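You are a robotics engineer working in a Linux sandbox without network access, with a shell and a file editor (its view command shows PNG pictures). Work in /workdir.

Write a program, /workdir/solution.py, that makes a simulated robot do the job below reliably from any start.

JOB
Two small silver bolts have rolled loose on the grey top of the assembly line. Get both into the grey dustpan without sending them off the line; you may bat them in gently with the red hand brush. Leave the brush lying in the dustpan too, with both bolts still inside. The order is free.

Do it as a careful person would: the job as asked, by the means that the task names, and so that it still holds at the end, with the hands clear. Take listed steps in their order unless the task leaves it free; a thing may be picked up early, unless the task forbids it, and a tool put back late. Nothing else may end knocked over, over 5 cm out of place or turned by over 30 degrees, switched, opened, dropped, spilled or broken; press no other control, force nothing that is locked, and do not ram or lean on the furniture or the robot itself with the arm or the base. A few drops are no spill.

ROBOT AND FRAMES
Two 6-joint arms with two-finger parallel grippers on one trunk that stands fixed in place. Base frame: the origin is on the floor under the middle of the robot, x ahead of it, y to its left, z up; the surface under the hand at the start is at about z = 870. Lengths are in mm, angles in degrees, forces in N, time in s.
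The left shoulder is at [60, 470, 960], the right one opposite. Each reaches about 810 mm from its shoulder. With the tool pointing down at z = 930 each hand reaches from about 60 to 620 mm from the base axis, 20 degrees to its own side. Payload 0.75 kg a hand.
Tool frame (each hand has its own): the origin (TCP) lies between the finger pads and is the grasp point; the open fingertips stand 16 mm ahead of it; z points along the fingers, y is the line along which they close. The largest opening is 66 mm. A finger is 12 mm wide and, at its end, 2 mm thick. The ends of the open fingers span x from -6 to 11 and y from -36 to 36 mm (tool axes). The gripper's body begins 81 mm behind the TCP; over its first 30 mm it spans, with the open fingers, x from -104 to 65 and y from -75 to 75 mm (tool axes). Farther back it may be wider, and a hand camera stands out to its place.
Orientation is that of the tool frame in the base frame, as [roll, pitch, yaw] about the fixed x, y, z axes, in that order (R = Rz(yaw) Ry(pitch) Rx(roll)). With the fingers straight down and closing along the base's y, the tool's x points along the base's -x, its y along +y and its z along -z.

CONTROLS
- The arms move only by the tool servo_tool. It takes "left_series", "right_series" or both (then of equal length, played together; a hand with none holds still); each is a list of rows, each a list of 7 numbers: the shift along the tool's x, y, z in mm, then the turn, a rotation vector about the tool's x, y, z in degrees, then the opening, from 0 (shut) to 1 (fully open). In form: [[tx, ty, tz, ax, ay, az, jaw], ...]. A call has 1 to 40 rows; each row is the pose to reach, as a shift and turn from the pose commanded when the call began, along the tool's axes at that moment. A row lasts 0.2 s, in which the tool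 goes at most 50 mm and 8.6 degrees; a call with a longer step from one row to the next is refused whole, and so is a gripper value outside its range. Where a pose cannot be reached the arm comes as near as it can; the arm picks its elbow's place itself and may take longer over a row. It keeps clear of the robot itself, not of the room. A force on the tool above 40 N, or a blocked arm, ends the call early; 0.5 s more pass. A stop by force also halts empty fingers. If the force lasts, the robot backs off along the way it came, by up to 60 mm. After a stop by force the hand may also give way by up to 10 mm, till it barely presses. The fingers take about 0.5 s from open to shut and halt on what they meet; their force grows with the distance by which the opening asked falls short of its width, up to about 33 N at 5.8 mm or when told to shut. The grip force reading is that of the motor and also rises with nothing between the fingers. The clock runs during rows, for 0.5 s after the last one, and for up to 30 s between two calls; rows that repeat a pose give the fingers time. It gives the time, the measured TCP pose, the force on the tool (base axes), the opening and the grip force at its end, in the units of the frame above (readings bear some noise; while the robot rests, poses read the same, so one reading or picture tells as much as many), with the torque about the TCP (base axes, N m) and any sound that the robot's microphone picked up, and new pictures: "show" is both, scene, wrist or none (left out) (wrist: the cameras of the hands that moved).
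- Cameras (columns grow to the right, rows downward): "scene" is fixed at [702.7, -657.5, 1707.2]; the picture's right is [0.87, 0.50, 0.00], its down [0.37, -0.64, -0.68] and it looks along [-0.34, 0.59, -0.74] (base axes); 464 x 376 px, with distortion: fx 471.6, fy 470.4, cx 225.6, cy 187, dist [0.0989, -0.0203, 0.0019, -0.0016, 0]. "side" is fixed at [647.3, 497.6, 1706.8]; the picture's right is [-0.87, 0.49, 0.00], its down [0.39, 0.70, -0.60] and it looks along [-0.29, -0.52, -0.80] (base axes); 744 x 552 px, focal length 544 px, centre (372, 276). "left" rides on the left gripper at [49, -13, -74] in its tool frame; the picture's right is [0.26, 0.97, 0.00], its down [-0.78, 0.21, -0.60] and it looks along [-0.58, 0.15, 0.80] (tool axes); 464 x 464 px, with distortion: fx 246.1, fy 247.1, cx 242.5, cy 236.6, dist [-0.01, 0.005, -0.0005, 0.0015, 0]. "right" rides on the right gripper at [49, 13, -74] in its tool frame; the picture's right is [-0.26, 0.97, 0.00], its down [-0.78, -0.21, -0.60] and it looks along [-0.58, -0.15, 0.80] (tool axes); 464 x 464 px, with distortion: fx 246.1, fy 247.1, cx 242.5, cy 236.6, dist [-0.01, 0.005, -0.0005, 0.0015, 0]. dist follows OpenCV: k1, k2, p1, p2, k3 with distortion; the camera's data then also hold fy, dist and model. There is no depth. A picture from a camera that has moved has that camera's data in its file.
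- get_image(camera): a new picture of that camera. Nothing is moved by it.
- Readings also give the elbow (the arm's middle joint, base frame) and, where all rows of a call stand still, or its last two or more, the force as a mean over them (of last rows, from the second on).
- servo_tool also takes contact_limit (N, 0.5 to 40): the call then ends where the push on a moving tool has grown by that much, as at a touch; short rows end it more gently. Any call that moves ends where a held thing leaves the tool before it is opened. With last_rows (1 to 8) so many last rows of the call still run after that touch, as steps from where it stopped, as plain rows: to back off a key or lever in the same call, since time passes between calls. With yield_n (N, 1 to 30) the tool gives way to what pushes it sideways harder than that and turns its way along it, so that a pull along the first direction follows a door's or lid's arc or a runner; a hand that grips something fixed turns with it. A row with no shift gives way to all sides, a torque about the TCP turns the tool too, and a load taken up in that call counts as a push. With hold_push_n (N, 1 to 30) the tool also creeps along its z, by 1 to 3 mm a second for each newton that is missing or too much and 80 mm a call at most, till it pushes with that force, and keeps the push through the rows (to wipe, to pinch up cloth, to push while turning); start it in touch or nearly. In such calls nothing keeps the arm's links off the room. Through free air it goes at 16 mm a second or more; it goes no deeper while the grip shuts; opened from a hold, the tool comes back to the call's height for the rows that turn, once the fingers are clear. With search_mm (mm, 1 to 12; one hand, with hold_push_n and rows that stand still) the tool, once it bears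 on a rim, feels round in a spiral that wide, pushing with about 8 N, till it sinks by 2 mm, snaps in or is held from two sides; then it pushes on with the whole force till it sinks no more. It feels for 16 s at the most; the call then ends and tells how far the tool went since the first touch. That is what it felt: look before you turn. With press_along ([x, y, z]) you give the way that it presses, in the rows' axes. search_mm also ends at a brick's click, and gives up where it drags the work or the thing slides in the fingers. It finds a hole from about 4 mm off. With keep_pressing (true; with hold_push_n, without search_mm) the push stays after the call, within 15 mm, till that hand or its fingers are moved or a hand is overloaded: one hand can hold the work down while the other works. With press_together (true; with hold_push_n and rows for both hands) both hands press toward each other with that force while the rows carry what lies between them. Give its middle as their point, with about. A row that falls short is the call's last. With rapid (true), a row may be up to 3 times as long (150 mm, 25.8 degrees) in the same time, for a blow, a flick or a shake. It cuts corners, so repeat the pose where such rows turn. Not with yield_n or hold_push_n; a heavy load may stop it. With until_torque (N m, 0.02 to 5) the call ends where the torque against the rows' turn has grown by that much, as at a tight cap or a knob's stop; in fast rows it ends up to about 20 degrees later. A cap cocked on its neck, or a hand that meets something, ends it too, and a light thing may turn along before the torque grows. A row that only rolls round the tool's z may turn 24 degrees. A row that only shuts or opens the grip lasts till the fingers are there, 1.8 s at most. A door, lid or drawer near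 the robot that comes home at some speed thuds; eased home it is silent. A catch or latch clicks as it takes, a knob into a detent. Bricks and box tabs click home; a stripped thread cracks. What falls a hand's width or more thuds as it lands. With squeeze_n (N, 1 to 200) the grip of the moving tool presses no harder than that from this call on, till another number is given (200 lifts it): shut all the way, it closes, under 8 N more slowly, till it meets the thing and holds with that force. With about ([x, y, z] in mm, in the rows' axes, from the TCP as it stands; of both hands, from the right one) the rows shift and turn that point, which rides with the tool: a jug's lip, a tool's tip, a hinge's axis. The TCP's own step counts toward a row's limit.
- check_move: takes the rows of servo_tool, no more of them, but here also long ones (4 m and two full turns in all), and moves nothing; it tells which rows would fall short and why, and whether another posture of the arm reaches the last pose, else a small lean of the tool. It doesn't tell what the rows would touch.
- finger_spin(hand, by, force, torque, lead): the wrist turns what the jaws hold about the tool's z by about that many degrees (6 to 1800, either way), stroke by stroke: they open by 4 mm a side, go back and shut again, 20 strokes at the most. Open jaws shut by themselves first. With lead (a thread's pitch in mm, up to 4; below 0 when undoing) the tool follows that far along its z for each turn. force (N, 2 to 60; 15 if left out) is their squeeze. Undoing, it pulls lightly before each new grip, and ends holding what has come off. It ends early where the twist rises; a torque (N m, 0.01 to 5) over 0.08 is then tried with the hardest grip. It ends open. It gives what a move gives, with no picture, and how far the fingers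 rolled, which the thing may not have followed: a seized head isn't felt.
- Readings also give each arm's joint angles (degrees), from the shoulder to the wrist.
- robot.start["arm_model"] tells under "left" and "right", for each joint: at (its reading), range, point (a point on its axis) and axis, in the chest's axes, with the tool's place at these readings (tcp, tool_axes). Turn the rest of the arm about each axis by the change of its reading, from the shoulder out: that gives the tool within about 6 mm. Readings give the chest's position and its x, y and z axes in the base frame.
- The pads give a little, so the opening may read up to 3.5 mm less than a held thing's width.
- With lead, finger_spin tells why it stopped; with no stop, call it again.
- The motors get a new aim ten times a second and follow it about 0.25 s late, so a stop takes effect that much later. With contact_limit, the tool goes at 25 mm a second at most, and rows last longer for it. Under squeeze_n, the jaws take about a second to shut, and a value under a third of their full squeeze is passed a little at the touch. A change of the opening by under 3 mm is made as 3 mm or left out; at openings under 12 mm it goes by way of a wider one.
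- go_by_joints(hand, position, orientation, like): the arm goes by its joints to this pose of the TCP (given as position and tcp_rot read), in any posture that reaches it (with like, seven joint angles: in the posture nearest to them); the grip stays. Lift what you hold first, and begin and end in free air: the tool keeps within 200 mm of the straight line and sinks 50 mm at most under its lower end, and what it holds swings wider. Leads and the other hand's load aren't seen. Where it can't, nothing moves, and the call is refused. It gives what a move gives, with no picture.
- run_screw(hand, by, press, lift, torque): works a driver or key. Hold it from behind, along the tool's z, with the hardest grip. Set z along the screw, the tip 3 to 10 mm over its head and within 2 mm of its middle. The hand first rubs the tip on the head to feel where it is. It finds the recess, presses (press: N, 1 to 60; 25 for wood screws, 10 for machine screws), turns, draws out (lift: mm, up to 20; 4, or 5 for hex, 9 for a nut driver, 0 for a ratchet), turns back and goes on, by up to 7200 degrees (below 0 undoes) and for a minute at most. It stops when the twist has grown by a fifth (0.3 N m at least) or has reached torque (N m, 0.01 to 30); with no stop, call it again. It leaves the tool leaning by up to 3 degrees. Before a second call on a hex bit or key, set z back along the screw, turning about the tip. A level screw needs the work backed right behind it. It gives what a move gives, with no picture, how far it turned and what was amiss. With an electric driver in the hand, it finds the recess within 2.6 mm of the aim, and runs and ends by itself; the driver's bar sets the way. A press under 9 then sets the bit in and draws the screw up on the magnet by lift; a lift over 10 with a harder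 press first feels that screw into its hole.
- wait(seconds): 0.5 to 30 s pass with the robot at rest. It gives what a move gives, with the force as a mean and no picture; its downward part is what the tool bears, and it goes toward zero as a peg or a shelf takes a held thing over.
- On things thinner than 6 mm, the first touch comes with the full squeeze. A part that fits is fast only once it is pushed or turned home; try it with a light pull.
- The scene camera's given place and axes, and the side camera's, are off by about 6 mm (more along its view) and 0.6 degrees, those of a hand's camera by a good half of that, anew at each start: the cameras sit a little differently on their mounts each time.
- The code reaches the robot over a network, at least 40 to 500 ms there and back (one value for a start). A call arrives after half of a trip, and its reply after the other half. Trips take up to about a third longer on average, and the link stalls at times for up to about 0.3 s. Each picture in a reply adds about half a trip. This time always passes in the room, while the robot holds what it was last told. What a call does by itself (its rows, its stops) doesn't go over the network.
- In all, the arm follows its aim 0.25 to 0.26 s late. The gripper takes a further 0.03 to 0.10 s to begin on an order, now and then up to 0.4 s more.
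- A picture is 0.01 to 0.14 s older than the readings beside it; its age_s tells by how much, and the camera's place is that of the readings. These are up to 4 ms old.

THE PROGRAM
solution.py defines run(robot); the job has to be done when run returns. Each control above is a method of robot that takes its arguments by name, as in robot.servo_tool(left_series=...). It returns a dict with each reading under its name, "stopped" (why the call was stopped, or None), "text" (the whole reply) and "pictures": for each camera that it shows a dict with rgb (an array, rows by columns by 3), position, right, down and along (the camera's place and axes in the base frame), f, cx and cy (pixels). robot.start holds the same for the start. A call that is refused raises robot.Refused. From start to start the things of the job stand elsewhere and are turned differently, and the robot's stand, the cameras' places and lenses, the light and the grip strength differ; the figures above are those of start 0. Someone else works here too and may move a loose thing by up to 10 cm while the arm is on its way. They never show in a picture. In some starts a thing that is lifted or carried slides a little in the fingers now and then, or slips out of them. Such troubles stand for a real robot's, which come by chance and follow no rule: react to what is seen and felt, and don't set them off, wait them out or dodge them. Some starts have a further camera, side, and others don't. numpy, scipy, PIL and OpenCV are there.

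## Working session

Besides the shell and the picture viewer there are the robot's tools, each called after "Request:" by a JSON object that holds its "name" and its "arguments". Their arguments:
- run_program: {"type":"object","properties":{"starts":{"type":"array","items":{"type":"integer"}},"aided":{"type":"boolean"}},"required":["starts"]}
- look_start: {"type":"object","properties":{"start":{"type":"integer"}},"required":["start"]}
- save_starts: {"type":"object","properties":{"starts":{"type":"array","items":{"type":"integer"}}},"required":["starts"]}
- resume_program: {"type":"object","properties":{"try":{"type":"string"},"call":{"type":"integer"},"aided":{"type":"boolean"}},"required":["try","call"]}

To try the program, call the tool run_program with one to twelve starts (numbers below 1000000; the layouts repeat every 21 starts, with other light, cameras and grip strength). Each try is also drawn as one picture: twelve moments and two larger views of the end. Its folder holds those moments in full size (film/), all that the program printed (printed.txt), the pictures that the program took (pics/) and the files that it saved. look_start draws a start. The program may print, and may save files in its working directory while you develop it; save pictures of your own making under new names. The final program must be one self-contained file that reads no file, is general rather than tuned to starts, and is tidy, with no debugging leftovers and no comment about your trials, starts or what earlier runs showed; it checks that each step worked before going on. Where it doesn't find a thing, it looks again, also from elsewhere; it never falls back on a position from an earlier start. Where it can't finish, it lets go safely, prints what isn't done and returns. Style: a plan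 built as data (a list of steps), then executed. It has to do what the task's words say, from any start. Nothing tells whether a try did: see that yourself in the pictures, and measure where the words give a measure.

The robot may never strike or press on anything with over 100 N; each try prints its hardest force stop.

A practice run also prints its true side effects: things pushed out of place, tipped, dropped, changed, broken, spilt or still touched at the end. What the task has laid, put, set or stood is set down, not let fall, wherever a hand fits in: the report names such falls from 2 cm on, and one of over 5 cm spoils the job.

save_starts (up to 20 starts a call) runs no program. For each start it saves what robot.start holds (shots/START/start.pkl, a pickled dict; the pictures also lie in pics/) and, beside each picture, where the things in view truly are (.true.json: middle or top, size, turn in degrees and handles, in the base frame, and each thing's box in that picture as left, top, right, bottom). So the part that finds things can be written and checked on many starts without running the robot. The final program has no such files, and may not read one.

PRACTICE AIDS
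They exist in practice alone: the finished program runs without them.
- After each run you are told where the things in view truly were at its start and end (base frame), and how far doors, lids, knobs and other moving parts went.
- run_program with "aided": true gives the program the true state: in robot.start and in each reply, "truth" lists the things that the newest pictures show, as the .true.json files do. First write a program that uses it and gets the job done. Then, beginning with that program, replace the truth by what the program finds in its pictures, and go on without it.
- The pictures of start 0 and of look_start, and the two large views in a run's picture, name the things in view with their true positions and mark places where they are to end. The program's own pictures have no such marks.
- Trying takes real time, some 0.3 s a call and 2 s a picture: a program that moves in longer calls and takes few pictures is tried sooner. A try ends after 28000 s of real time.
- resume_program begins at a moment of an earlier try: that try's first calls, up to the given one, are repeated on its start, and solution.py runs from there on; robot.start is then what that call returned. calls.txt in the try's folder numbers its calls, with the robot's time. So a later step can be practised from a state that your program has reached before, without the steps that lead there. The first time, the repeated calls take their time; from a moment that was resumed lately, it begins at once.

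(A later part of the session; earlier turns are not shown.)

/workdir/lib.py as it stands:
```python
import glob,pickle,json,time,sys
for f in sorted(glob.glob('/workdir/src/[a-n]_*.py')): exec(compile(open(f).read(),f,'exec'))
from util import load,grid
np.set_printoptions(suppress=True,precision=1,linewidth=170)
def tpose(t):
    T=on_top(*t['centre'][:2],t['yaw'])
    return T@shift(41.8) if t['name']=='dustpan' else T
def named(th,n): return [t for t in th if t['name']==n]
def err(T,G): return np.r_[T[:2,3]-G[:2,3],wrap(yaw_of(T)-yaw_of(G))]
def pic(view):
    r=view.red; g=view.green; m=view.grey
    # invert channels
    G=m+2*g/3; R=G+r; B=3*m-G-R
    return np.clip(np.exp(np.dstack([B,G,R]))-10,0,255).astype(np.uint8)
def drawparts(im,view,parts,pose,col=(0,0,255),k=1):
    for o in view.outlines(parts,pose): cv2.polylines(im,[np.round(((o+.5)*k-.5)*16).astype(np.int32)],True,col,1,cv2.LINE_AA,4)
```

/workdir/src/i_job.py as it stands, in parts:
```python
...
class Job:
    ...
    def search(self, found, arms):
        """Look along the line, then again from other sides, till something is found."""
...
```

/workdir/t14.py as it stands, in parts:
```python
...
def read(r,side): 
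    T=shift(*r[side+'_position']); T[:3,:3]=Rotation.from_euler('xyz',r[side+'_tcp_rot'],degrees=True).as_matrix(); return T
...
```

```bash
cd /workdir; cat src/z_dev.py; cat src/b_shapes.py; cat summ.py; cat t61.py; ls runs | tail -30
```

```text
# ---- development wrapper
import pickle, time, traceback, sys
_run = run
_LOG, _TXT, _ST = [], open("dev.txt", "w"), {'where': {}}
np.set_printoptions(suppress=True, precision=1, linewidth=200)
def _p(*a):
    print(f"[{_ST.get('n',0)} {_ST.get('t',0):.0f}]", *a, file=_TXT, flush=True)
def _f(T):
    return "None" if T is None else f"({T[0,3]:.0f},{T[1,3]:.0f},{T[2,3]-TOP:.0f} y{yaw_of(T):.0f}" + (f" up{T[2,2]:.2f})" if T[2,2] < .995 else ")")
def _truth(things):
    for t in things or []:
        if t['name'] in ('dustpan', 'hand brush', 'terminal bolt'):
            seen = _ST['where'].setdefault(t['name'], [])
            if all(np.linalg.norm(np.subtract(t['centre'], c)) > 6 for c in seen):
                seen.append(t['centre']); _p('TRUTH', t['name'], np.round(t['centre']), round(t['yaw']))
class _Proxy:
    def __init__(s, robot): s._r = robot; s.start = robot.start; s.Refused = robot.Refused; _truth(robot.start.get('truth'))
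    def __getattr__(s, name):
        def call(**kw):
            watch = name == 'servo_tool' and _ST.get('watch') and _WATCH and s.start.get('truth') is not None
            if watch: kw['show'] = 'both'
            try: r = getattr(s._r, name)(**kw)
            except s.Refused as e: _p('REFUSED', name, str(e)[:200]); raise
            _ST['n'] = _ST.get('n', 0) + 1; _ST['t'] = r.get('time_s', _ST.get('t', 0))
            if name == 'get_image':
                _ST['pic'] = r['pictures'][kw['camera']]; _ST['truth'] = r.get('truth'); _truth(r.get('truth'))
            if watch:
                job = _ST['job']; a = job.right; side = 'right'; q = np.delete(r['right_joint angles'], 2); T = a.pose_at(q)
                for t in r['truth']:
                    if t['name'] == 'hand brush':
                        B = on_top(*t['centre'][:2], t['yaw'])
                        _p('WATCH', np.round(t['centre']), t['yaw'], 'tilt', t.get('tilt'), 'hand in brush', carry(invert(B), T[:3, 3]), 'roll', round(np.degrees(np.arcsin(T[2, 1])), 1), 'w', r['right_grip_width'], 'F', r['right_force'])
            if r.get('stopped'): _p('STOP', r['stopped'][:130], 'elbows', r['left_joint angles'][3], r['right_joint angles'][3])
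            extra = [l for l in r['text'].split('\n') if not l.startswith(('time_s', 'left_', 'right_', 'left joints allow', 'right joints allow', 'chest', 'stop'))]
            if name != 'get_image' and extra and not r.get('stopped') and name != 'go_by_joints': _p('TEXT', ' | '.join(extra)[:200])
            return r
        return call
def _wrap(owner, name, show):
    old = owner[name] if isinstance(owner, dict) else getattr(owner, name)
    def new(*a, **k):
        r = old(*a, **k)
        try:
            o = show(r, *a, **k)
            if o: _p(name, o)
        except Exception: _p(name, 'LOGERR', traceback.format_exc())
        return r
    if isinstance(owner, dict): owner[name] = new
    else: setattr(owner, name, new)
def _look(v, arm):
    job = _ST['job']; sc = job.scene; o = job.other(arm)
    _LOG.append(dict(n=_ST['n'], side=arm.side, pic=_ST['pic'], truth=_ST['truth'], pose=v.pose.copy(), clear=np.packbits(v.clear), joints=v.joints, hand=arm.pose, width=arm.width,
                     cal=arm.calibrated, pan=sc.pan, brush=sc.brush, bolts=list(sc.bolts), edges=(sc.near, sc.far), caller=[f.name for f in traceback.extract_stack()[:-2] if f.name not in ('new', 'look_at')][-3:],
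                     held=arm.load.held if arm.load else None, other=(o.pose, o.width, o.load.held if o.load else None), camera=v.camera,
                     calib=(arm.base, arm.offsets.copy(), arm.camera_error, arm.mount.copy(), arm.shoulder)))
    return f"#{len(_LOG)-1} {arm.side} {_LOG[-1]['caller'][-1]} lean {np.degrees(np.arccos(-arm.pose[2,2])):.0f}"
def _g(arm, g):
    T = g.pose
    return f"{(T[:3,3]-(0,0,TOP)).round()} lean {np.degrees(np.arccos(-T[2,2])):.0f} roll {np.degrees(np.arcsin(T[2,1])):.0f} open {g.opening:.0f} q {arm.joints_for(T).round()}"
_wrap(Arm, 'look', _look)
_wrap(Arm, 'move', lambda r, a, goal, pace=1, touching=False: f"{a.side[0]} to {(goal[:3,3]-(0,0,TOP)).round()} err {(a.pose-goal)[:3,3]} rot {np.linalg.norm(change_of(invert(goal)@a.pose)[3:]):.1f} w {a.width} el {a.joints[2]} F {np.linalg.norm(a.reading[a.side+'_force']):.0f}{' T' if touching else ''}")
_wrap(Arm, 'ease', lambda r, a: f"z {a.pose[2,3]-TOP:.1f} F {a.reading[a.side+'_force']}")
_wrap(Arm, 'grip', lambda r, a, o: f"{a.side[0]} {o:.0f} -> {a.width} z {a.pose[2,3]-TOP:.1f} F {np.linalg.norm(a.reading[a.side+'_force']):.0f}")
_wrap(Arm, 'measure_offsets', lambda r, a, rec, pan: f"{a.side} off {a.offsets} cam {change_of(a.camera_error)} mount {a.mount} pan {_f(r[0])} misfit {r[1]} scores {[round(float(s.score),2) for v,s in rec]}")
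_wrap(Scene, 'study', lambda r, s, v: f"shown {' '.join(_f(b) for b in s.shown)} known {len(s.stowed_bolts())}+{len(s.loose_bolts())} edges {s.near:.0f} {s.far:.0f} brush {_f(s.brush)}")
_wrap(Job, 'check_hold', lambda r, j, a, v: f"{change_of(a.load.held @ invert(_ST['h0']))} match {brush_match(v, a.pose @ a.load.held):.2f} droop {a.load.droop:.0f} truth tilt {[t['tilt'] for t in _ST['truth'] or [] if 'brush' in t['name']]}")
_wrap(Job, 'take_brush', lambda r, j, a, g: _ST.update(h0=a.load.held))
_wrap(Arm, 'place_view', lambda r, *a: _ST.update(v=r))
_G = globals()
_GL = []
_glide, _play = Arm.glide, Arm.play
def _play2(a, commands):
    _ST['cmds'] = np.array(commands); _play(a, commands)
def _glide2(a, target, pace, touching):
    start = a.joints; _glide(a, target, pace, touching); c = _ST.get('cmds', [start] * 2)
    _GL.append(dict(side=a.side, lags=a.lags.copy(), start=start, target=target, end=a.joints, command=c[-2], touching=touching, load=a.load and len(a.load.parts), F=a.reading[a.side+'_force'], n=_ST['n']))
Arm.glide, Arm.play = _glide2, _play2
_WATCH = False
_stow = Job.stow_brush
def _stow2(j):
    _ST['watch'] = True
    try: _stow(j)
    finally: _ST['watch'] = False
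Job.stow_brush = _stow2
_wrap(_G, 'find_pan', lambda r, v, e=None: r and f"{r.score:.2f} n{len(r.points)} {_f(r.pose)}" + ('' if e is None else f" d {apart(r.pose, e):.1f}") or 'NONE')
_wrap(_G, 'plan_bolt_grasp', lambda r, s, a, b: f"{_f(b)} cost {r[0]:.0f} " + (_g(a, r[1]) if r[1] else ''))
_wrap(_G, 'plan_bolt_release', lambda r, s, a, *x: f"cost {r[0]:.0f} " + (_g(a, r[1]) + f" in pan {carry(invert(s.pan) @ r[1].pose, BOLT_GRIP)}" if r[1] else ''))
_wrap(_G, 'plan_carry', lambda r, s, a, *x: f"cost {r[0]:.0f} " + (_g(a, r[1]) + f" u {carry(invert(s.brush), r[1].pose[:3,3])[0]:.0f} place {_f(r[2])} in pan {_f(shift(z=TOP) @ invert(s.pan) @ r[2])}" if r[1] else ''))
_wrap(Job, 'let_go', lambda r, j, a, g: _g(a, g))
_wrap(Job, '__init__', lambda r, j, robot: _ST.update(job=j))
_wrap(Setback, '__init__', lambda r, e, m: 'SETBACK ' + m[:110])
def run(robot):
    t = time.process_time()
    try: _run(_Proxy(robot))
    except Exception: traceback.print_exc(file=sys.stdout); _p(traceback.format_exc())
    pickle.dump(_LOG, open('log.pkl', 'wb')); pickle.dump(_GL, open('glides.pkl', 'wb'))
    print(f"pics {len(_LOG)} cpu {time.process_time()-t:.0f}")


# ------------------------------------------------------------------ shapes
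# A shape is a list of convex parts, each given by its corners.

# The dustpan's frame: origin under the middle of its floor, x toward the lip.
PAN_BACK, PAN_LIP, PAN_FRONT, PAN_SIDE = -84.0, 84.0, 129.7, 120.3
PAN_FLOOR, PAN_RIM = 3.0, 49.5
PAN_WALL_X, PAN_WALL_Z = (PAN_BACK, -32.0, 118.0), (PAN_RIM, PAN_RIM, 4.5)
PAN_BASE = box((PAN_BACK, PAN_FRONT), (-PAN_SIDE, PAN_SIDE), (PAN_FLOOR,))
PAN_WALLS = (
    loft(ring(PAN_BACK, 12, 12, 43), ring(-150, 12, 12, 48), ring(-213, 11, 11, 53))
    + [box((PAN_BACK - 2, PAN_BACK + 1), (-PAN_SIDE, PAN_SIDE), (0, PAN_RIM)),
       box((PAN_BACK, PAN_BACK + 15), (-PAN_SIDE, PAN_SIDE), (PAN_RIM - 3, PAN_RIM))]
    + [part for side in (-1, 1) for part in loft(*(
        box((x,), (side * 118, side * 122), (0, np.interp(x, PAN_WALL_X, PAN_WALL_Z)))
        for x in (PAN_BACK, -32, -2, 28, 58, 88, 118, PAN_FRONT)))])


def pan_edges():
    """Points along the dustpan's edges, the edges' directions, and which edges bound the dark lip."""
    lines = [((PAN_FRONT, -PAN_SIDE, 1), (PAN_FRONT, PAN_SIDE, 1)),
             ((PAN_LIP, 117, 5), (PAN_LIP, -117, 5)),
             ((PAN_BACK, -PAN_SIDE, PAN_FLOOR), (PAN_BACK, PAN_SIDE, PAN_FLOOR))]
    for y in (-PAN_SIDE, PAN_SIDE):
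        rim = [(x, y, z) for x, z in zip(PAN_WALL_X, PAN_WALL_Z)]
        foot = (PAN_BACK, y, PAN_FLOOR)
        lines += [(rim[0], rim[1]), (rim[1], rim[2]), (rim[0], (PAN_BACK, y / 6, PAN_RIM)),
                  (foot, rim[0]), (foot, (PAN_LIP, y, PAN_FLOOR))]
    points, directions, on_lip = [], [], []
    for index, (start, end) in enumerate(np.array(lines, float)):
        length = np.linalg.norm(end - start)
        count = int(length / 13)
        points += [start + (end - start) * (k + 0.5) / count for k in range(count)]
        directions += [(end - start) / length] * count
        on_lip += [index < 2] * count
    return np.array(points), np.array(directions), np.array(on_lip)


PAN_EDGE_POINTS, PAN_EDGE_DIRECTIONS, PAN_EDGE_ON_LIP = pan_edges()

# The brush's frame: origin under its middle, x toward the head, bristles down.
BRUSH_HEAD = loft(*(box((x,), (-y, y), (51, 61)) for x, y in ((-17, 17), (25, 17), (67, 17), (109, 17), (142, 12))))
BRUSH_HANDLE = loft(*(ring(x, radius, radius, 61.7 - x / 21) for x, radius in
                      ((5, 12), (-30, 12), (-65, 11.5), (-100, 11), (-132, 11), (-142, 4))))
BRUSH_RED = BRUSH_HEAD + BRUSH_HANDLE
BRISTLE_LENGTH = 50.0
BRISTLES = loft(*(box((x,), (-18, 18), (0, BRISTLE_LENGTH)) for x in (-10, 39, 88, 138)))
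BRUSH_PARTS = BRUSH_RED + BRISTLES
BRUSH_AXIS = 58.0       # height of the line through head and handle
BRUSH_RESTS = [shift(z=height) @ turn("x", roll) @ shift(z=-BRUSH_AXIS)     # upright, on a side, on its back
               for roll, height in ((0, BRUSH_AXIS), (90, 18), (-90, 18), (180, 15))]

# A bolt's frame: origin under its middle, x along it.
BOLT_PARTS = [box((-16, 16), (-6, 6), (0, 12))]

# The hand, in the tool's frame.
FINGERTIP = box((-1.3, 7.7), (0,), (16,))
PALM = box((-35, 35), (-75, 75), (-111, -81))


def finger_parts(opening):
    half = opening / 2
    return [np.vstack([box((-1.3, 7.7), (side * half, side * (half + 2.6)), (16,)),
                       box((-23, 22), (side * (half + 4.5), side * (half + 34)), (-55,))])
            for side in (-1, 1)]


def body_parts(sign):
    """Palm, finger rail, wrist, the bracket on the palm and the camera; the sign is the camera's side."""
    return [PALM, box((-25, 25), (-67, 67), (-81, -55)), box((-35, 35), (-35, 35), (-235, -111)),
            box((-104, -35), (-25, 25), (-125, -70)), box((40, 66), (2 * sign, 28 * sign), (-95, -68))]


def dots(parts, step=7.0):
    """Points spread over the parts' edges and diagonals."""
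    points = np.vstack([np.linspace(a, b, int(np.linalg.norm(b - a) / step) + 2)
                        for part in parts for a, b in itertools.combinations(part, 2)])
    corners = np.vstack(parts)
    return np.vstack([corners, points[np.unique(np.round(points / step), axis=0, return_index=True)[1]]])
import sys,glob,re
for r in sys.argv[1:]:
    for d in sorted(glob.glob(f'/workdir/runs/{int(r):03d}_start*'),key=lambda d:int(d.split('start')[1])):
        s=int(d.split('start')[1]); L=open(d+'/dev.txt').read().split('\n')
        pc=[re.search(r'cost (\S+).*?(u -?\d+)?( place|$)',l) for l in L if 'plan_carry' in l]
        ch=[re.sub(r'\s+',' ',l.split('check_hold')[1]) for l in L if 'check_hold' in l]
        sb=[l.split('SETBACK')[1][:45] for l in L if 'SETBACK' in l and 'stopped in row' not in l]
        mv=[l.split('TRUTH')[1] for l in L if 'TRUTH dustpan' in l][1:]
        mis=[re.search(r'misfit (\[.*?\])',l).group(1) for l in L if 'measure_offsets' in l]
        bg=[re.search(r'-> (\S+)',l).group(1) for l in L if re.search(r'grip . 0 ->',l)]
        print(s,f'L{s%21}','brush',[(m.group(1),m.group(2)) for m in pc][-1:],ch[-1:],'grips',bg,'cal',len(mis),sb,mv)
from t25 import *
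import lib
_pc=lib.plan_carry; C=[]
def pc(*a):
    r=_pc(*a); C.append((float(round(r[0],0)),len(a[2]))); return r
lib.plan_carry=pc
def ps(T): return f"({T[0,3]:.0f},{T[1,3]:.0f} y{yaw_of(T):.0f} s{np.degrees(np.arcsin(-T[2,0])):.0f})"
def one(sc,R):
    t=time.time(); C.clear(); p=plan_brush(sc,R); g=p.grasp
    if not g: return f"NONE {C} {time.time()-t:.0f}s",p
    rel=(p.place if p.stage is None else p.stage)@invert(gripped(g.pose,sc.brush))
    return f"{C} u{carry(invert(sc.brush),g.pose[:3,3])[0]:.0f} skew{wrap(yaw_of(g.pose@gripped(g.pose,sc.brush))-yaw_of(sc.brush)):.0f} {desc(R,g)} > {R.joints_for(rel)[2:].round()} "+('pan '+ps(invert(sc.pan)@p.place) if p.stage is None else 'STAGE '+ps(p.stage))+f" {time.time()-t:.0f}s",p
if __name__=='__main__':
  for s in eval(sys.argv[1]):
    d,sc=world(s); L,R=Arm(Fake(d),'left'),Arm(Fake(d),'right'); P,B=sc.pan,sc.brush
    for dx in eval(sys.argv[2]):
        sc.pan=shift(*dx[:2])@P; sc.brush=B@BRUSH_RESTS[dx[2] if len(dx)>2 else 0]
        o,p=one(sc,R); print(s,dx,o,flush=True)
        if p.stage is not None: sc.brush=p.stage; print('     then',one(sc,R)[0],flush=True)
026_start217
026_start219
026_start220
026_start221
026_start222
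026_start223
027_start213
027_start216
027_start218
027_start224
027_start225
027_start226
027_start227
027_start228
027_start229
027_start230
027_start234
027_start237
028_start231
028_start233
028_start236
028_start239
028_start240
028_start244
028_start247
028_start248
028_start249
028_start258
028_start279
028_start300
```

```bash
cd /workdir; grep -n "TRUTH\|SETBACK\|plan_carry\|check_hold\|let_go\|STOP" runs/028_start258/dev.txt | cut -c1-220; cat runs/028_start258/printed.txt
```

```text
1:[0 0] TRUTH terminal bolt [611. 215. 875.] -136
2:[0 0] TRUTH dustpan [602.  50. 902.] 0
3:[0 0] TRUTH terminal bolt [732. 239. 875.] -147
4:[0 0] TRUTH hand brush [ 727. -170.  909.] 158
29:[20 48] TRUTH dustpan [661.  27. 902.] 0
32:[20 48] plan_carry cost 237 [ 658. -160.   57.] lean 47 roll 0 open 66 q [ 38.  54.  40. -40.  61.  71.] u 79 place (709,17,3 y-146) in pan (60,-12,3 y-144)
33:[20 48] plan_carry cost inf 
75:[51 142] TRUTH terminal bolt [670. 105. 947.] 164
85:[59 160] let_go [679.  76.  42.] lean 44 roll 0 open 22 q [-35.  57.  37.  19.  46. -25.]
87:[65 172] TRUTH terminal bolt [682.  96. 879.] 161
119:[92 226] let_go [680.  78.  38.] lean 40 roll 0 open 23 q [-31.  59.  32.   0.  50.   2.]
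121:[98 238] TRUTH terminal bolt [678. 121. 879.] 169
137:[106 262] plan_carry cost inf 
138:[106 262] plan_carry cost 159 [ 685. -172.   57.] lean 47 roll 0 open 66 q [ 34.  55.  39. -35.  54.  61.] u 49 place (555,-280,-0 y105) in pan (-143,-286,-0 y106)
139:[106 262] plan_carry cost 200 [ 583. -385.   69.] lean 52 roll 0 open 54 q [  -6.   51.   45.   51.  102. -105.] u -109 place (714,-69,3 y71) in pan (12,-72,3 y72)
159:[130 320] let_go [ 542. -235.   57.] lean 47 roll 0 open 66 q [ 41.  55.  38. -41. 105. 115.]
161:[133 330] TRUTH hand brush [ 552. -270.  909.] 107
164:[133 330] plan_carry cost 267 [ 573. -369.   67.] lean 41 roll -30 open 54 q [  -1.   25.   88.   48.   57. -134.] u -83 place (714,-69,3 y71) in pan (12,-72,3 y72)
165:[133 330] plan_carry cost 36 [ 542. -253.   56.] lean 0 roll 0 open 66 q [ 25.  38.  57.   2.  84. -77.] u 37 place (549,-310,-0 y60) in pan (-148,-316,-0 y61)
166:[133 330] plan_carry cost 201 [ 495. -404.   69.] lean 52 roll 0 open 54 q [ -11.   12.  113.   67.   55. -108.] u -109 place (714,-69,3 y71) in pan (12,-72,3 y72)
185:[152 377] let_go [ 568. -278.   56.] lean 0 roll -0 open 66 q [ 21.  42.  51.   2.  87. -35.]
187:[156 384] TRUTH hand brush [ 551. -295.  909.] 61
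190:[156 384] plan_carry cost 201 [ 496. -400.   69.] lean 52 roll 0 open 54 q [ -10.   12.  113.   68.   54. -107.] u -109 place (714,-69,3 y71) in pan (12,-72,3 y72)
191:[156 384] plan_carry cost 28 [ 570. -275.   56.] lean 0 roll 0 open 66 q [ 22.  43.  49.   2.  88. -34.] u 37 place (546,-310,-0 y60) in pan (-151,-316,-0 y61)
192:[156 384] plan_carry cost 201 [ 492. -404.   69.] lean 52 roll 0 open 54 q [ -11.   12.  114.   68.   55. -108.] u -109 place (714,-69,3 y71) in pan (12,-72,3 y72)
203:[169 426] TRUTH terminal bolt [664. 227. 879.] -178
204:[169 426] TRUTH dustpan [658. 157. 902.] 13
205:[169 426] TRUTH terminal bolt [654. 252. 879.] -178
206:[169 426] TRUTH hand brush [689. -73. 962.] 72
209:[169 426] check_hold [ 0.  -0.  -0.  -0.  34.2  0. ] match 0.78 droop 0 truth tilt [25]
221:[182 459] let_go [ 494. -404.   68.] lean 52 roll -0 open 54 q [ -10.   12.  114.   68.   55. -108.]
222:[182 459] __init__ SETBACK no place for the brush is within reach
229:[191 476] plan_carry cost 376 [ 501. -400.   68.] lean 58 roll -30 open 54 q [  -6.    7.  126.   94.   37. -152.] u -109 place (703,68,3 y72) in pan (-12,-72,3 y60)
230:[191 476] plan_carry cost 32 [ 574. -274.   56.] lean 8 roll 0 open 66 q [ 19.  38.  58.   8.  77. -38.] u 37 place (573,-310,0 y15) in pan (-216,-416,0 y3)
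231:[191 476] plan_carry cost 370 [ 468. -337.   68.] lean 58 roll -30 open 54 q [ 33.   2. 132. -97.  32.  92.] u -109 place (703,68,3 y72) in pan (-12,-72,3 y60)
241:[206 525] TRUTH dustpan [667. 157. 902.] 15
242:[206 525] TRUTH hand brush [720.  36. 959.] 50
245:[206 525] check_hold [ -2.   -0.  -48.5  -0.   40.5  -0. ] match 0.44 droop 0 truth tilt [48]
261:[225 570] let_go [ 495. -404.   67.] lean 58 roll -30 open 54 q [  -7.    6.  127.   93.   38. -153.]
262:[225 570] __init__ SETBACK no place for the brush is within reach
266:[232 586] TRUTH hand brush [ 582. -316.  888.] 54
272:[234 591] plan_carry cost inf 
273:[234 591] __init__ SETBACK the brush cannot be brought to the pan
279:[242 606] plan_carry cost inf 
280:[242 606] __init__ SETBACK the brush cannot be brought to the pan
287:[251 620] plan_carry cost inf 
288:[251 620] __init__ SETBACK the brush cannot be brought to the pan
294:[259 632] plan_carry cost inf 
295:[259 632] __init__ SETBACK the brush cannot be brought to the pan
Setback in 'lay the brush in the dustpan': no place for the brush is within reach
Setback in 'lay the brush in the dustpan': no place for the brush is within reach
Setback in 'lay the brush in the dustpan': the brush cannot be brought to the pan
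Setback in 'lay the brush in the dustpan': the brush cannot be brought to the pan
Setback in 'lay the brush in the dustpan': the brush cannot be brought to the pan
Setback in 'lay the brush in the dustpan': the brush cannot be brought to the pan
Not done: lay the brush in the dustpan
pics 36 cpu 96
```

```bash
cd /workdir; grep -n "TRUTH\|SETBACK\|plan_carry\|check_hold\|let_go\|STOP" runs/028_start300/dev.txt | cut -c1-220; cat runs/028_start300/printed.txt
```

```text
1:[0 0] TRUTH terminal bolt [611. 214. 875.] -136
2:[0 0] TRUTH dustpan [602.  50. 902.] 0
3:[0 0] TRUTH terminal bolt [732. 238. 875.] -147
4:[0 0] TRUTH hand brush [ 727. -170.  909.] 158
29:[21 57] TRUTH dustpan [658.  42. 902.] 1
32:[21 57] plan_carry cost 216 [ 647. -154.   57.] lean 47 roll 0 open 66 q [ 39.  51.  45. -41.  60.  74.] u 94 place (701,44,3 y-134) in pan (48,12,3 y-132)
33:[21 57] plan_carry cost inf 
76:[51 155] TRUTH terminal bolt [677. 107. 941.] 164
86:[59 174] let_go [688.  83.  36.] lean 47 roll 0 open 22 q [-34.  57.  40.  22.  42. -28.]
88:[63 182] TRUTH terminal bolt [687. 107. 879.] 167
111:[82 224] TRUTH terminal bolt [659. 129. 950.] 165
121:[89 240] let_go [669. 104.  40.] lean 35 roll 0 open 23 q [-33.  57.  32.  13.  59. -19.]
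123:[95 252] TRUTH terminal bolt [663. 121. 879.] 173
143:[105 282] plan_carry cost 355 [ 633. -148.   58.] lean 50 roll 0 open 66 q [ 42.  53.  43. -46.  67.  83.] u 109 place (763,11,3 y-144) in pan (60,-12,3 y-144)
144:[105 282] plan_carry cost 172 [ 689. -172.   57.] lean 44 roll 0 open 66 q [ 34.  57.  32. -30.  59.  56.] u 49 place (567,-280,0 y105) in pan (-136,-303,0 y105)
145:[105 282] plan_carry cost 142 [ 595. -385.   68.] lean 30 roll 0 open 54 q [  -1.   48.   42.   32.   97. -100.] u -108 place (679,-25,3 y48) in pan (-24,-48,3 y48)
155:[121 328] __init__ SETBACK the fingers missed the brush
160:[135 356] TRUTH hand brush [ 741. -113.  888.] 177
166:[137 360] plan_carry cost inf 
167:[137 360] __init__ SETBACK the brush cannot be brought to the pan
173:[145 373] plan_carry cost inf 
174:[145 373] __init__ SETBACK the brush cannot be brought to the pan
180:[152 385] plan_carry cost inf 
181:[152 385] __init__ SETBACK the brush cannot be brought to the pan
193:[162 410] plan_carry cost inf 
194:[162 410] __init__ SETBACK the brush cannot be brought to the pan
203:[170 428] plan_carry cost inf 
204:[170 428] __init__ SETBACK the brush cannot be brought to the pan
210:[176 441] plan_carry cost inf 
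211:[176 441] __init__ SETBACK the brush cannot be brought to the pan
219:[185 458] plan_carry cost inf 
220:[185 458] __init__ SETBACK the brush cannot be brought to the pan
Setback in 'lay the brush in the dustpan': the fingers missed the brush
Setback in 'lay the brush in the dustpan': the brush cannot be brought to the pan
Setback in 'lay the brush in the dustpan': the brush cannot be brought to the pan
Setback in 'lay the brush in the dustpan': the brush cannot be brought to the pan
Setback in 'lay the brush in the dustpan': the brush cannot be brought to the pan
Setback in 'lay the brush in the dustpan': the brush cannot be brought to the pan
Setback in 'lay the brush in the dustpan': the brush cannot be brought to the pan
Setback in 'lay the brush in the dustpan': the brush cannot be brought to the pan
Not done: lay the brush in the dustpan
pics 36 cpu 64
```

```bash
cd /workdir; sed -n 29,137p runs/028_start258/dev.txt | grep -v " move \| grip \|ease" | cut -c1-200
```

```text
[20 48] TRUTH dustpan [661.  27. 902.] 0
[20 48] look #5 right sight_brush lean 26
[20 48] study shown (622,6,0 y100) known 1+0 edges 465 885 brush (730,-192,0 y156)
[20 48] plan_carry cost 237 [ 658. -160.   57.] lean 47 roll 0 open 66 q [ 38.  54.  40. -40.  61.  71.] u 79 place (709,17,3 y-146) in pan (60,-12,3 y-144)
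[20 48] plan_carry cost inf 
[23 64] look #6 left survey_pan lean 30
[23 64] find_pan 0.78 n79 (696,28,0 y-2) d 46.7
[25 71] look #7 left survey_pan lean 39
[25 71] find_pan 0.82 n110 (702,28,0 y-1) d 52.2
[28 83] look #8 left survey_pan lean 39
[28 83] find_pan 0.77 n88 (697,28,0 y-1) d 47.8
[30 90] look #9 left survey_pan lean 34
[30 90] find_pan 0.75 n73 (700,29,0 y-1) d 50.4
[30 90] measure_offsets left off [-0.4 -0.1 -0.  -0.5 -0.6 -1.9] cam [ 0.6 -1.9 -1.   0.1  0.2 -0. ] mount [-0.5  2.6  0.8] pan (698,26,0 y0) misfit [0.5 0.3 0.3 0.5] scores [0.78, 0.82, 0.77, 0.75]
[31 90] look #10 right watch_pan lean 32
[31 90] find_pan 0.77 n108 (703,4,0 y-1) d 60.2
[31 90] study shown (616,189,0 y47) (739,212,0 y-145) known 1+2 edges 465 885 brush (730,-192,0 y156)
[31 90] study shown  known 1+2 edges 465 885 brush (725,-189,0 y156)
[31 90] study shown (741,213,0 y-150) known 1+2 edges 465 888 brush (719,-186,0 y157)
[31 90] study shown  known 1+2 edges 465 888 brush (719,-186,0 y157)
[31 90] plan_bolt_grasp (741,213,0 y-150) cost 46 [735. 213.  17.] lean 44 roll 0 open 51 q [-24.  56.  44.  27.  43. -37.]
[31 90] plan_bolt_grasp (616,189,0 y47) cost 29 [617. 191.  14.] lean 11 roll -7 open 45 q [-26.  52.  42.   4.  77. -59.]
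[34 103] look #11 left take_bolt lean 14
[34 103] study shown (618,192,0 y49) (739,213,0 y-149) known 1+2 edges 465 888 brush (719,-186,0 y157)
[34 103] plan_bolt_grasp (618,192,0 y49) cost 30 [618. 194.  14.] lean 11 roll -7 open 45 q [-26.  52.  42.   4.  77. -61.]
[38 112] look #12 left take_bolt lean 11
[38 112] study shown (619,192,0 y47) known 1+2 edges 465 888 brush (719,-186,0 y157)
[38 112] plan_bolt_grasp (619,192,0 y47) cost 27 [619. 194.  14.] lean 11 roll -7 open 41 q [-26.  53.  40.   5.  78. -67.]
[51 142] TRUTH terminal bolt [670. 105. 947.] 164
[51 142] look #13 right watch_pan lean 32
[51 142] find_pan 0.75 n94 (707,4,0 y-2) d 4.5
[59 160] let_go [679.  76.  42.] lean 44 roll 0 open 22 q [-35.  57.  37.  19.  46. -25.]
[65 172] TRUTH terminal bolt [682.  96. 879.] 161
[65 172] look #14 left inspect_pan lean 34
[65 172] find_pan 0.77 n98 (703,5,0 y-1) d 1.3
[65 172] study shown (697,68,0 y96) (739,211,0 y-148) known 2+1 edges 465 888 brush (719,-186,0 y157)
[65 172] plan_bolt_grasp (739,211,0 y-148) cost 51 [733. 212.  17.] lean 44 roll 0 open 54 q [-23.  54.  48.  22.  39. -29.]
[67 177] look #15 left take_bolt lean 30
[67 177] study shown (740,214,0 y-149) (697,68,0 y96) known 2+1 edges 465 888 brush (719,-186,0 y157)
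[67 177] plan_bolt_grasp (740,214,0 y-149) cost 51 [734. 215.  17.] lean 44 roll 0 open 54 q [-22.  54.  48.  21.  38. -27.]
[69 180] look #16 left take_bolt lean 44
[69 180] study shown (741,215,0 y-155) known 2+1 edges 465 888 brush (719,-186,0 y157)
[69 180] plan_bolt_grasp (741,215,0 y-155) cost 35 [735. 215.  17.] lean 44 roll 0 open 51 q [-23.  54.  47.  22.  39. -30.]
[85 213] look #17 right watch_pan lean 32
[85 213] find_pan 0.77 n98 (707,5,0 y-2) d 4.4
[92 226] let_go [680.  78.  38.] lean 40 roll 0 open 23 q [-31.  59.  32.   0.  50.   2.]
[98 238] TRUTH terminal bolt [678. 121. 879.] 169
[98 238] look #18 left inspect_pan lean 33
[98 238] find_pan 0.75 n95 (703,5,0 y-1) d 0.5
[98 238] study shown (697,80,0 y90) known 3+0 edges 465 888 brush (719,-186,0 y157)
[100 244] look #19 left inspect_pan lean 43
[100 244] find_pan 0.82 n102 (704,4,0 y-1) d 1.1
[100 244] study shown (698,80,0 y92) known 3+0 edges 465 888 brush (719,-186,0 y157)
[103 254] look #20 left inspect_pan lean 43
[103 254] find_pan 0.78 n97 (704,3,0 y-1) d 0.3
[103 254] study shown (698,79,0 y92) (685,74,0 y178) known 3+0 edges 465 888 brush (719,-186,0 y157)
[106 262] look #21 right sight_brush lean 26
[106 262] study shown (698,79,0 y92) (685,74,0 y178) known 3+0 edges 465 888 brush (730,-192,0 y156)
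[106 262] plan_carry cost inf 
```

```bash
cd /workdir; cat src/e_things.py; cat show.py
```

```text
# ------------------------------------------ finding the brush and the bolts

def red_evidence(view):
    return np.clip(4 * (view.red - 0.35), -1, 1) * view.clear


def bristles_in_front(view, pose):
    return carry(invert(pose), view.pose[:3, 3])[2] < BRISTLE_LENGTH


def brush_match(view, pose):
    """The share of the red parts' silhouette and of the red near it that the two have in common."""
    clear = view.clear & ~view.silhouette(BRISTLES, pose) if bristles_in_front(view, pose) else view.clear
    red, shape = (red_evidence(view) > 0) & clear, view.silhouette(BRUSH_RED, pose) & clear
    near = view.silhouette(BRUSH_RED, pose, int(25 * view.scale(pose[:3, 3])))
    return (red & shape).sum() / (((red & near) | shape).sum() + 50)


def brush_share(view, pose):
    """How much of the brush's length the picture shows."""
    return view.sample(view.grey, carry(pose, [(x, 0, BRUSH_AXIS) for x in range(-140, 141, 10)]))[1].mean()


def fit_brush(view, guess, steps, frame=None, rounds=2):
    """Move the brush till it best covers its colours; give that cover and the pose.

    The steps are those of a shift and a turn in the frame, and zero for what is to stay.
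    """
    red, steps = red_evidence(view), np.array(steps, float)
    straw = np.minimum(np.clip(12 * (view.straw - 0.13), -0.5, 1) * view.clear, -red) / 2
    layers = [(BRISTLES, straw), (BRUSH_RED, red)][::-1 if bristles_in_front(view, guess) else 1]
    if frame is None:
        frame = shift(*carry(guess, (0, 0, BRUSH_AXIS))) @ turn("z", yaw_of(guess))
    local = invert(frame) @ guess

    def pose_at(x):
        change = np.zeros(6)
        change[steps > 0] = x
        return frame @ nudge(change) @ local

    x, score = climb(lambda x: view.cover(layers, pose_at(x)), steps[steps > 0], rounds)
    return score, pose_at(x)


def find_brush(view):
    """The pose of the brush in a picture, or None."""
    grid = top_grid(5.0) + (0, 0, 40)
    red, shows = view.sample(red_evidence(view), grid)
    red = (red > 0) & shows & view.steep(grid)
    labels, count = ndimage.label(ndimage.binary_dilation(red, iterations=4))
    sizes = ndimage.sum(red, labels, range(count + 1))
    if sizes.max() < 80:
        return None
    middle, yaw, _ = outline_of(grid[red & (labels == sizes.argmax())])
    pixel = view.project(middle[None])[0]
    fits = []
    for rest, flip in itertools.product(BRUSH_RESTS, (0, 180)):
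        x, y, _ = view.ground(pixel, carry(rest, (0, 0, BRUSH_AXIS))[2])[0]
        fits.append(fit_brush(view, on_top(x, y, yaw + flip) @ rest, (30, 8, 0, 0, 0, 4)))
    fits.sort(key=lambda fit: -fit[0])
    score, pose = fits[0]
    if brush_match(view, pose) < 0.87:
        slanted = [fit_brush(view, guess, (8, 8, 12, 15, 8, 3)) for _, guess in fits[:3]]
        pose = max(slanted + [(1.08 * score, pose)], key=lambda fit: fit[0])[1]
    return pose if brush_match(view, pose) > 0.7 else None


def outline_of(points, smear=(0.0, 0.0)):
    """Middle, direction, width and length of a level patch that a slanting view has smeared by that vector."""
    spread = np.cov(points[:, :2].T)
    along = np.linalg.eigh(spread - np.outer(smear, smear) / 12)[1][:, 1]
    return points.mean(0), np.degrees(np.arctan2(along[1], along[0])), np.sqrt(12 * np.linalg.eigvalsh(spread))


class BoltMap:
    """A picture seen from above. Bolts show in it as short bars of sharp contrast with quiet ground round them."""
    STEP = 1.5
    GRID = top_grid(STEP) + (0, 0, 5)

    def __init__(self, view, hidden, allowed):
        """Hidden is the part of the picture that other things cover; allowed tells where a bolt may lie."""
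        self.eye = view.pose[:3, 3]
        self.grey, shows = view.sample(view.grey, self.GRID)
        shows &= (view.sample(hidden, self.GRID)[0] < 0.01) & view.steep(self.GRID) & allowed(self.GRID)
        self.shows = ndimage.binary_erosion(shows, iterations=2)
        self.slope = np.hypot(*np.gradient(cv2.GaussianBlur(self.grey, (0, 0), 0.6), self.STEP))
        grain = np.median(self.slope[self.shows]) if self.shows.any() else 0.0
        self.sharp = self.shows & (self.slope > max(0.025, 5 * grain))
        self.unexplained = self.sharp & (self.slope > 0.042)

    def bolts(self):
        labels = ndimage.label(ndimage.binary_closing(self.sharp, iterations=2))[0]
        bolts = []
        for index, window in enumerate(ndimage.find_objects(labels), 1):
            window = tuple(slice(max(part.start - 12, 0), part.stop + 12) for part in window)
            patch = ndimage.binary_fill_holes(labels[window] == index)
            if not 350 < patch.sum() * self.STEP ** 2 < 1600:
                continue
            ray = self.GRID[window][patch].mean(0) - self.eye
            smear = (13 + 0.02 * np.linalg.norm(ray)) * ray[:2] / ray[2]
            middle, yaw, (width, length) = outline_of(self.GRID[window][patch], smear)
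            distance, shows = ndimage.distance_transform_edt(~patch), self.shows[window]
            border, ground = (distance > 0) & (distance < 2.1), (distance > 2) & (distance < 12) & shows
            if (26 < length < 62 and width > 11 and shows[border].mean() > 0.7
                    and np.percentile(self.slope[window][patch], 90) > 0.042
                    and self.sharp[window][ground].mean() < 0.2
                    and np.median(self.grey[window][ground]) > np.median(self.grey[self.shows]) - 0.7):
                bolts.append(on_top(*middle[:2], yaw))
                self.unexplained[window] &= ~patch
        return bolts

    def verdict(self, bolt):
        """On a bolt that was not made out: 1 if something glints at its place, -1 if that is bare, else 0."""
        near = np.linalg.norm(self.GRID[..., :2] - bolt[:2, 3], axis=-1) < 26
        area = self.unexplained[near].sum() * self.STEP ** 2
        if area > 130:
            return 1
        in_sight = self.shows[near].mean() > 0.9 and np.linalg.norm(bolt[:3, 3] - self.eye) < 350
        return -1 if in_sight and area < 70 else 0
# usage: show.py run idx idx ...   (draws beliefs on the looks of a run)
from lib import *
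def vw(e):
    v=View(e['pic']); v.pose=e['pose']; v.clear=np.unpackbits(e['clear'])[:v.grey.size].reshape(v.grey.shape)>0
    v.pivot=e['hand'][:3,3]; v.doubt=np.array([3,.4,.4] if e['cal'] else [8,4,4.]); v.joints=e['joints']
    return v
def getlog(r):
    a,_,b=str(r).partition('.')
    return pickle.load(open(sorted(glob.glob(f'/workdir/runs/{int(a):03d}_start{b or "*"}/log.pkl'))[0],'rb'))
if __name__=='__main__':
    raw='raw' in sys.argv; ims=[]
    for i in [a for a in sys.argv[1:] if a!='raw']:
        if '.' in i: L=getlog(i); continue
        e=L[int(i)]; v=vw(e); im=e['pic']['rgb'][...,::-1].copy()
        if not raw:
            if e['pan'] is not None:
                for p in v.project(carry(e['pan'],PAN_EDGE_POINTS))[0]: cv2.circle(im,tuple(int(round(x)) for x in np.clip(p,-999,999)),1,(0,255,255),-1)
            if e['brush'] is not None: drawparts(im,v,BRUSH_RED,e['brush'],(255,255,0))
            if e['held'] is not None and e['width']>15: drawparts(im,v,BRUSH_RED,e['hand']@e['held'],(0,255,0))
            for b in e['bolts']: drawparts(im,v,BOLT_PARTS,b,(255,0,255))
        cv2.putText(im,f"{i} {e['side'][0]} {e['caller'][-1]}",(4,16),0,.5,(0,255,0),1); ims.append(im)
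    nc=min(len(ims),4 if len(ims)>6 else 3); g=grid(ims,nc)
    if g.shape[1]>1600: g=cv2.resize(g,None,fx=1600/g.shape[1],fy=1600/g.shape[1],interpolation=cv2.INTER_AREA)
    cv2.imwrite('/workdir/v/a.png',g)
```

```bash
cd /workdir; python3 show.py 28.258 5 6 14 18 19 20
```

```text
(no output)
```

View /workdir/v/a.png

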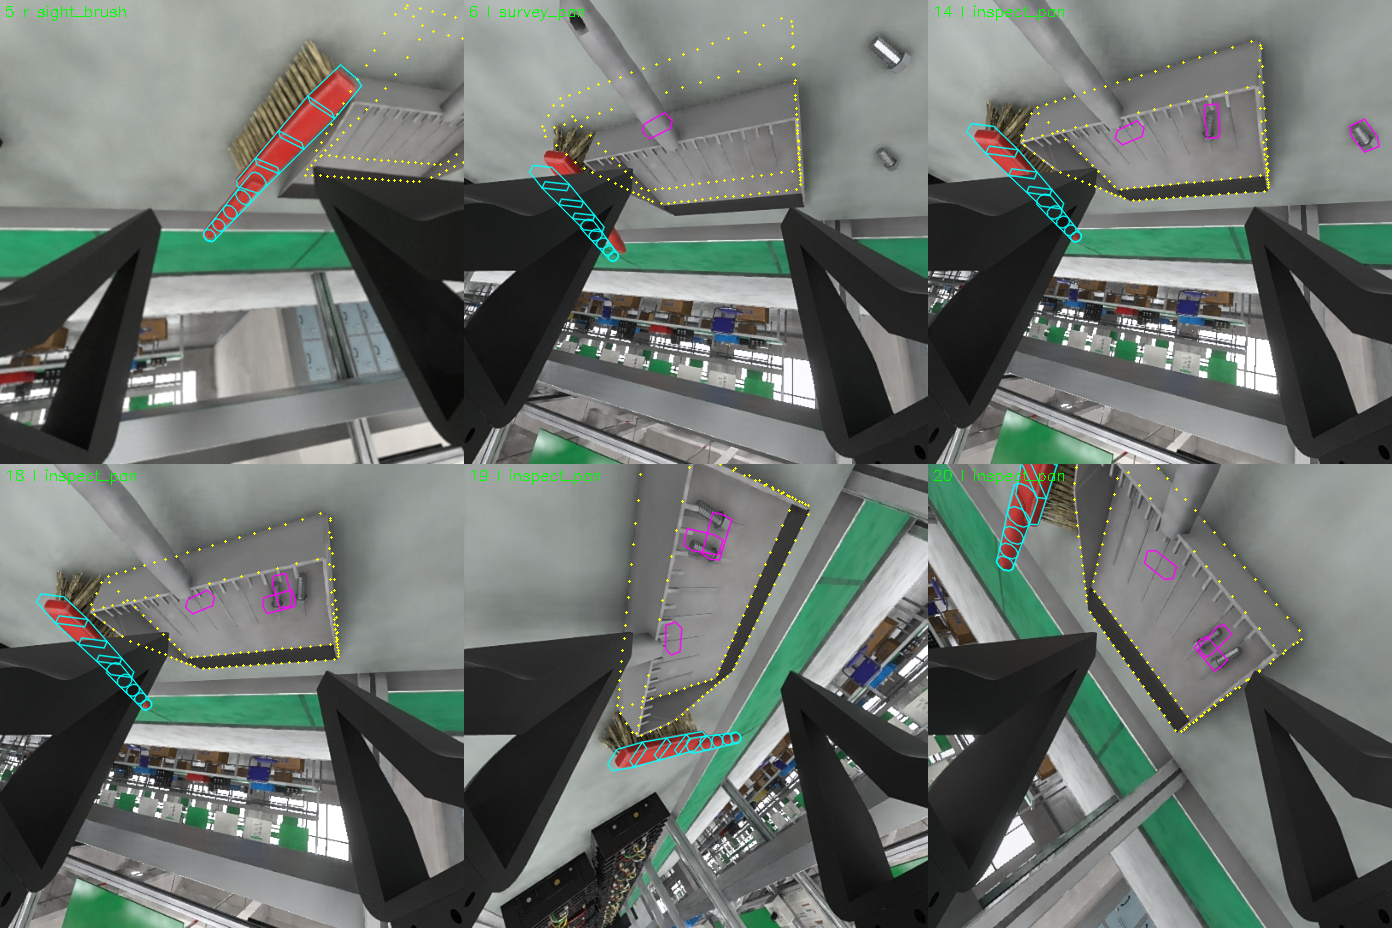

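```bash
cd /workdir; cat > t70.py <<'E'
import glob,re
rows=[]
for d in sorted(glob.glob('/workdir/runs/0[12]*_start*')):
    try: L=open(d+'/dev.txt').read().split('\n')
    except: continue
    pcs=[];last=None
    for l in L:
        if 'plan_carry' in l or 'plan_brush ' in l:
            m=re.search(r'lean (\d+) roll (-?\d+).* u (-?\d+)',l)
            if m: pcs.append((l.split(']')[0],m.groups()))
        if 'check_hold' in l and pcs:
            t=re.search(r'truth tilt \[(.*?)\]',l)
            k=pcs[-1][0]; first=[p for p in pcs if p[0]==k][0][1]
            if t and t.group(1): rows.append((int(first[2]),int(first[0]),int(first[1]),t.group(1),d[-13:].split('/')[-1],re.sub(r'\s+',' ',l.split('check_hold')[1].split('match')[0])))
import collections
g=collections.defaultdict(list)
for r in rows: g[round(r[0]/5)*5].append(r)
for u in sorted(g):
    print(u,len(g[u]),[(r[1],r[2],r[3]) for r in g[u]] if (u<15 or u>55) else sorted(collections.Counter(r[3] for r in g[u]).items()))
E
python3 t70.py; sed -n 143,160p runs/028_start300/dev.txt | cut -c1-200
```

```text
-110 2 [(52, 0, '25'), (58, -30, '48')]
-85 1 [(40, 0, '88')]
-35 4 [(38, -30, '38'), (30, 0, '0'), (30, 0, '7'), (30, 0, '3')]
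20 3 [('1', 2), ('12', 1)]
35 25 [('0', 11), ('1', 12), ('2', 2)]
50 5 [('0', 1), ('1', 4)]
65 6 [(40, 0, '0'), (40, 0, '1'), (44, 0, '1'), (40, 0, '2'), (40, 0, '1'), (44, 0, '7')]
80 1 [(47, 0, '20')]
95 6 [(47, 0, '26'), (47, 0, '21'), (47, 0, '13'), (47, 0, '27'), (47, 0, '15'), (47, 0, '21')]
[105 282] plan_carry cost 355 [ 633. -148.   58.] lean 50 roll 0 open 66 q [ 42.  53.  43. -46.  67.  83.] u 109 place (763,11,3 y-144) in pan (60,-12,3 y-144)
[105 282] plan_carry cost 172 [ 689. -172.   57.] lean 44 roll 0 open 66 q [ 34.  57.  32. -30.  59.  56.] u 49 place (567,-280,0 y105) in pan (-136,-303,0 y105)
[105 282] plan_carry cost 142 [ 595. -385.   68.] lean 30 roll 0 open 54 q [  -1.   48.   42.   32.   97. -100.] u -108 place (679,-25,3 y48) in pan (-24,-48,3 y48)
[106 295] move r to [ 631. -171.  127.] err [-1.1  0.7  0.7] rot 0.5 w 65.9 el 51.8 F 26
[107 295] look #23 right take_brush lean 44
[113 312] move r to [ 685. -174.  107.] err [ -5.6  -1.8 -23.8] rot 3.4 w 65.9 el 25.7 F 17
[114 314] move r to [ 689. -171.   85.] err [ -4.3  -2.5 -10.2] rot 1.7 w 65.9 el 27.7 F 17
[116 318] move r to [ 689. -171.   85.] err [ -3.1  -2.1 -13.9] rot 2.1 w 65.9 el 25.8 F 16
[117 320] move r to [ 689. -171.   85.] err [ -4.4  -2.9 -32.1] rot 3.7 w 65.9 el 26.9 F 25
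[119 324] move r to [ 694. -168.   57.] err [-4.4 -1.1 -8.8] rot 1.7 w 65.9 el 25.9 F 29
[120 326] move r to [ 694. -168.   57.] err [-4.6 -1.  -8.9] rot 1.9 w 65.9 el 26.3 F 19
[121 328] grip r 0 -> 0.0 z 38.7 F 20
[121 328] __init__ SETBACK the fingers missed the brush
[122 330] move l to [458. 194. 297.] err [-3.6  2.2  4.4] rot 0.4 w 65.9 el 72.0 F 4 T
[124 332] grip r 16 -> 16.0 z 44.7 F 7
[126 337] move r to [ 674. -181.  127.] err [ -3.4  -2.1 -12.4] rot 2.0 w 16.0 el 27.0 F 10 T
[134 356] move r to [ 558. -232.  196.] err [ 0.6  0.4 -3. ] rot 0.6 w 65.9 el 62.9 F 22
[135 356] TRUTH hand brush [ 741. -113.  888.] 177
```

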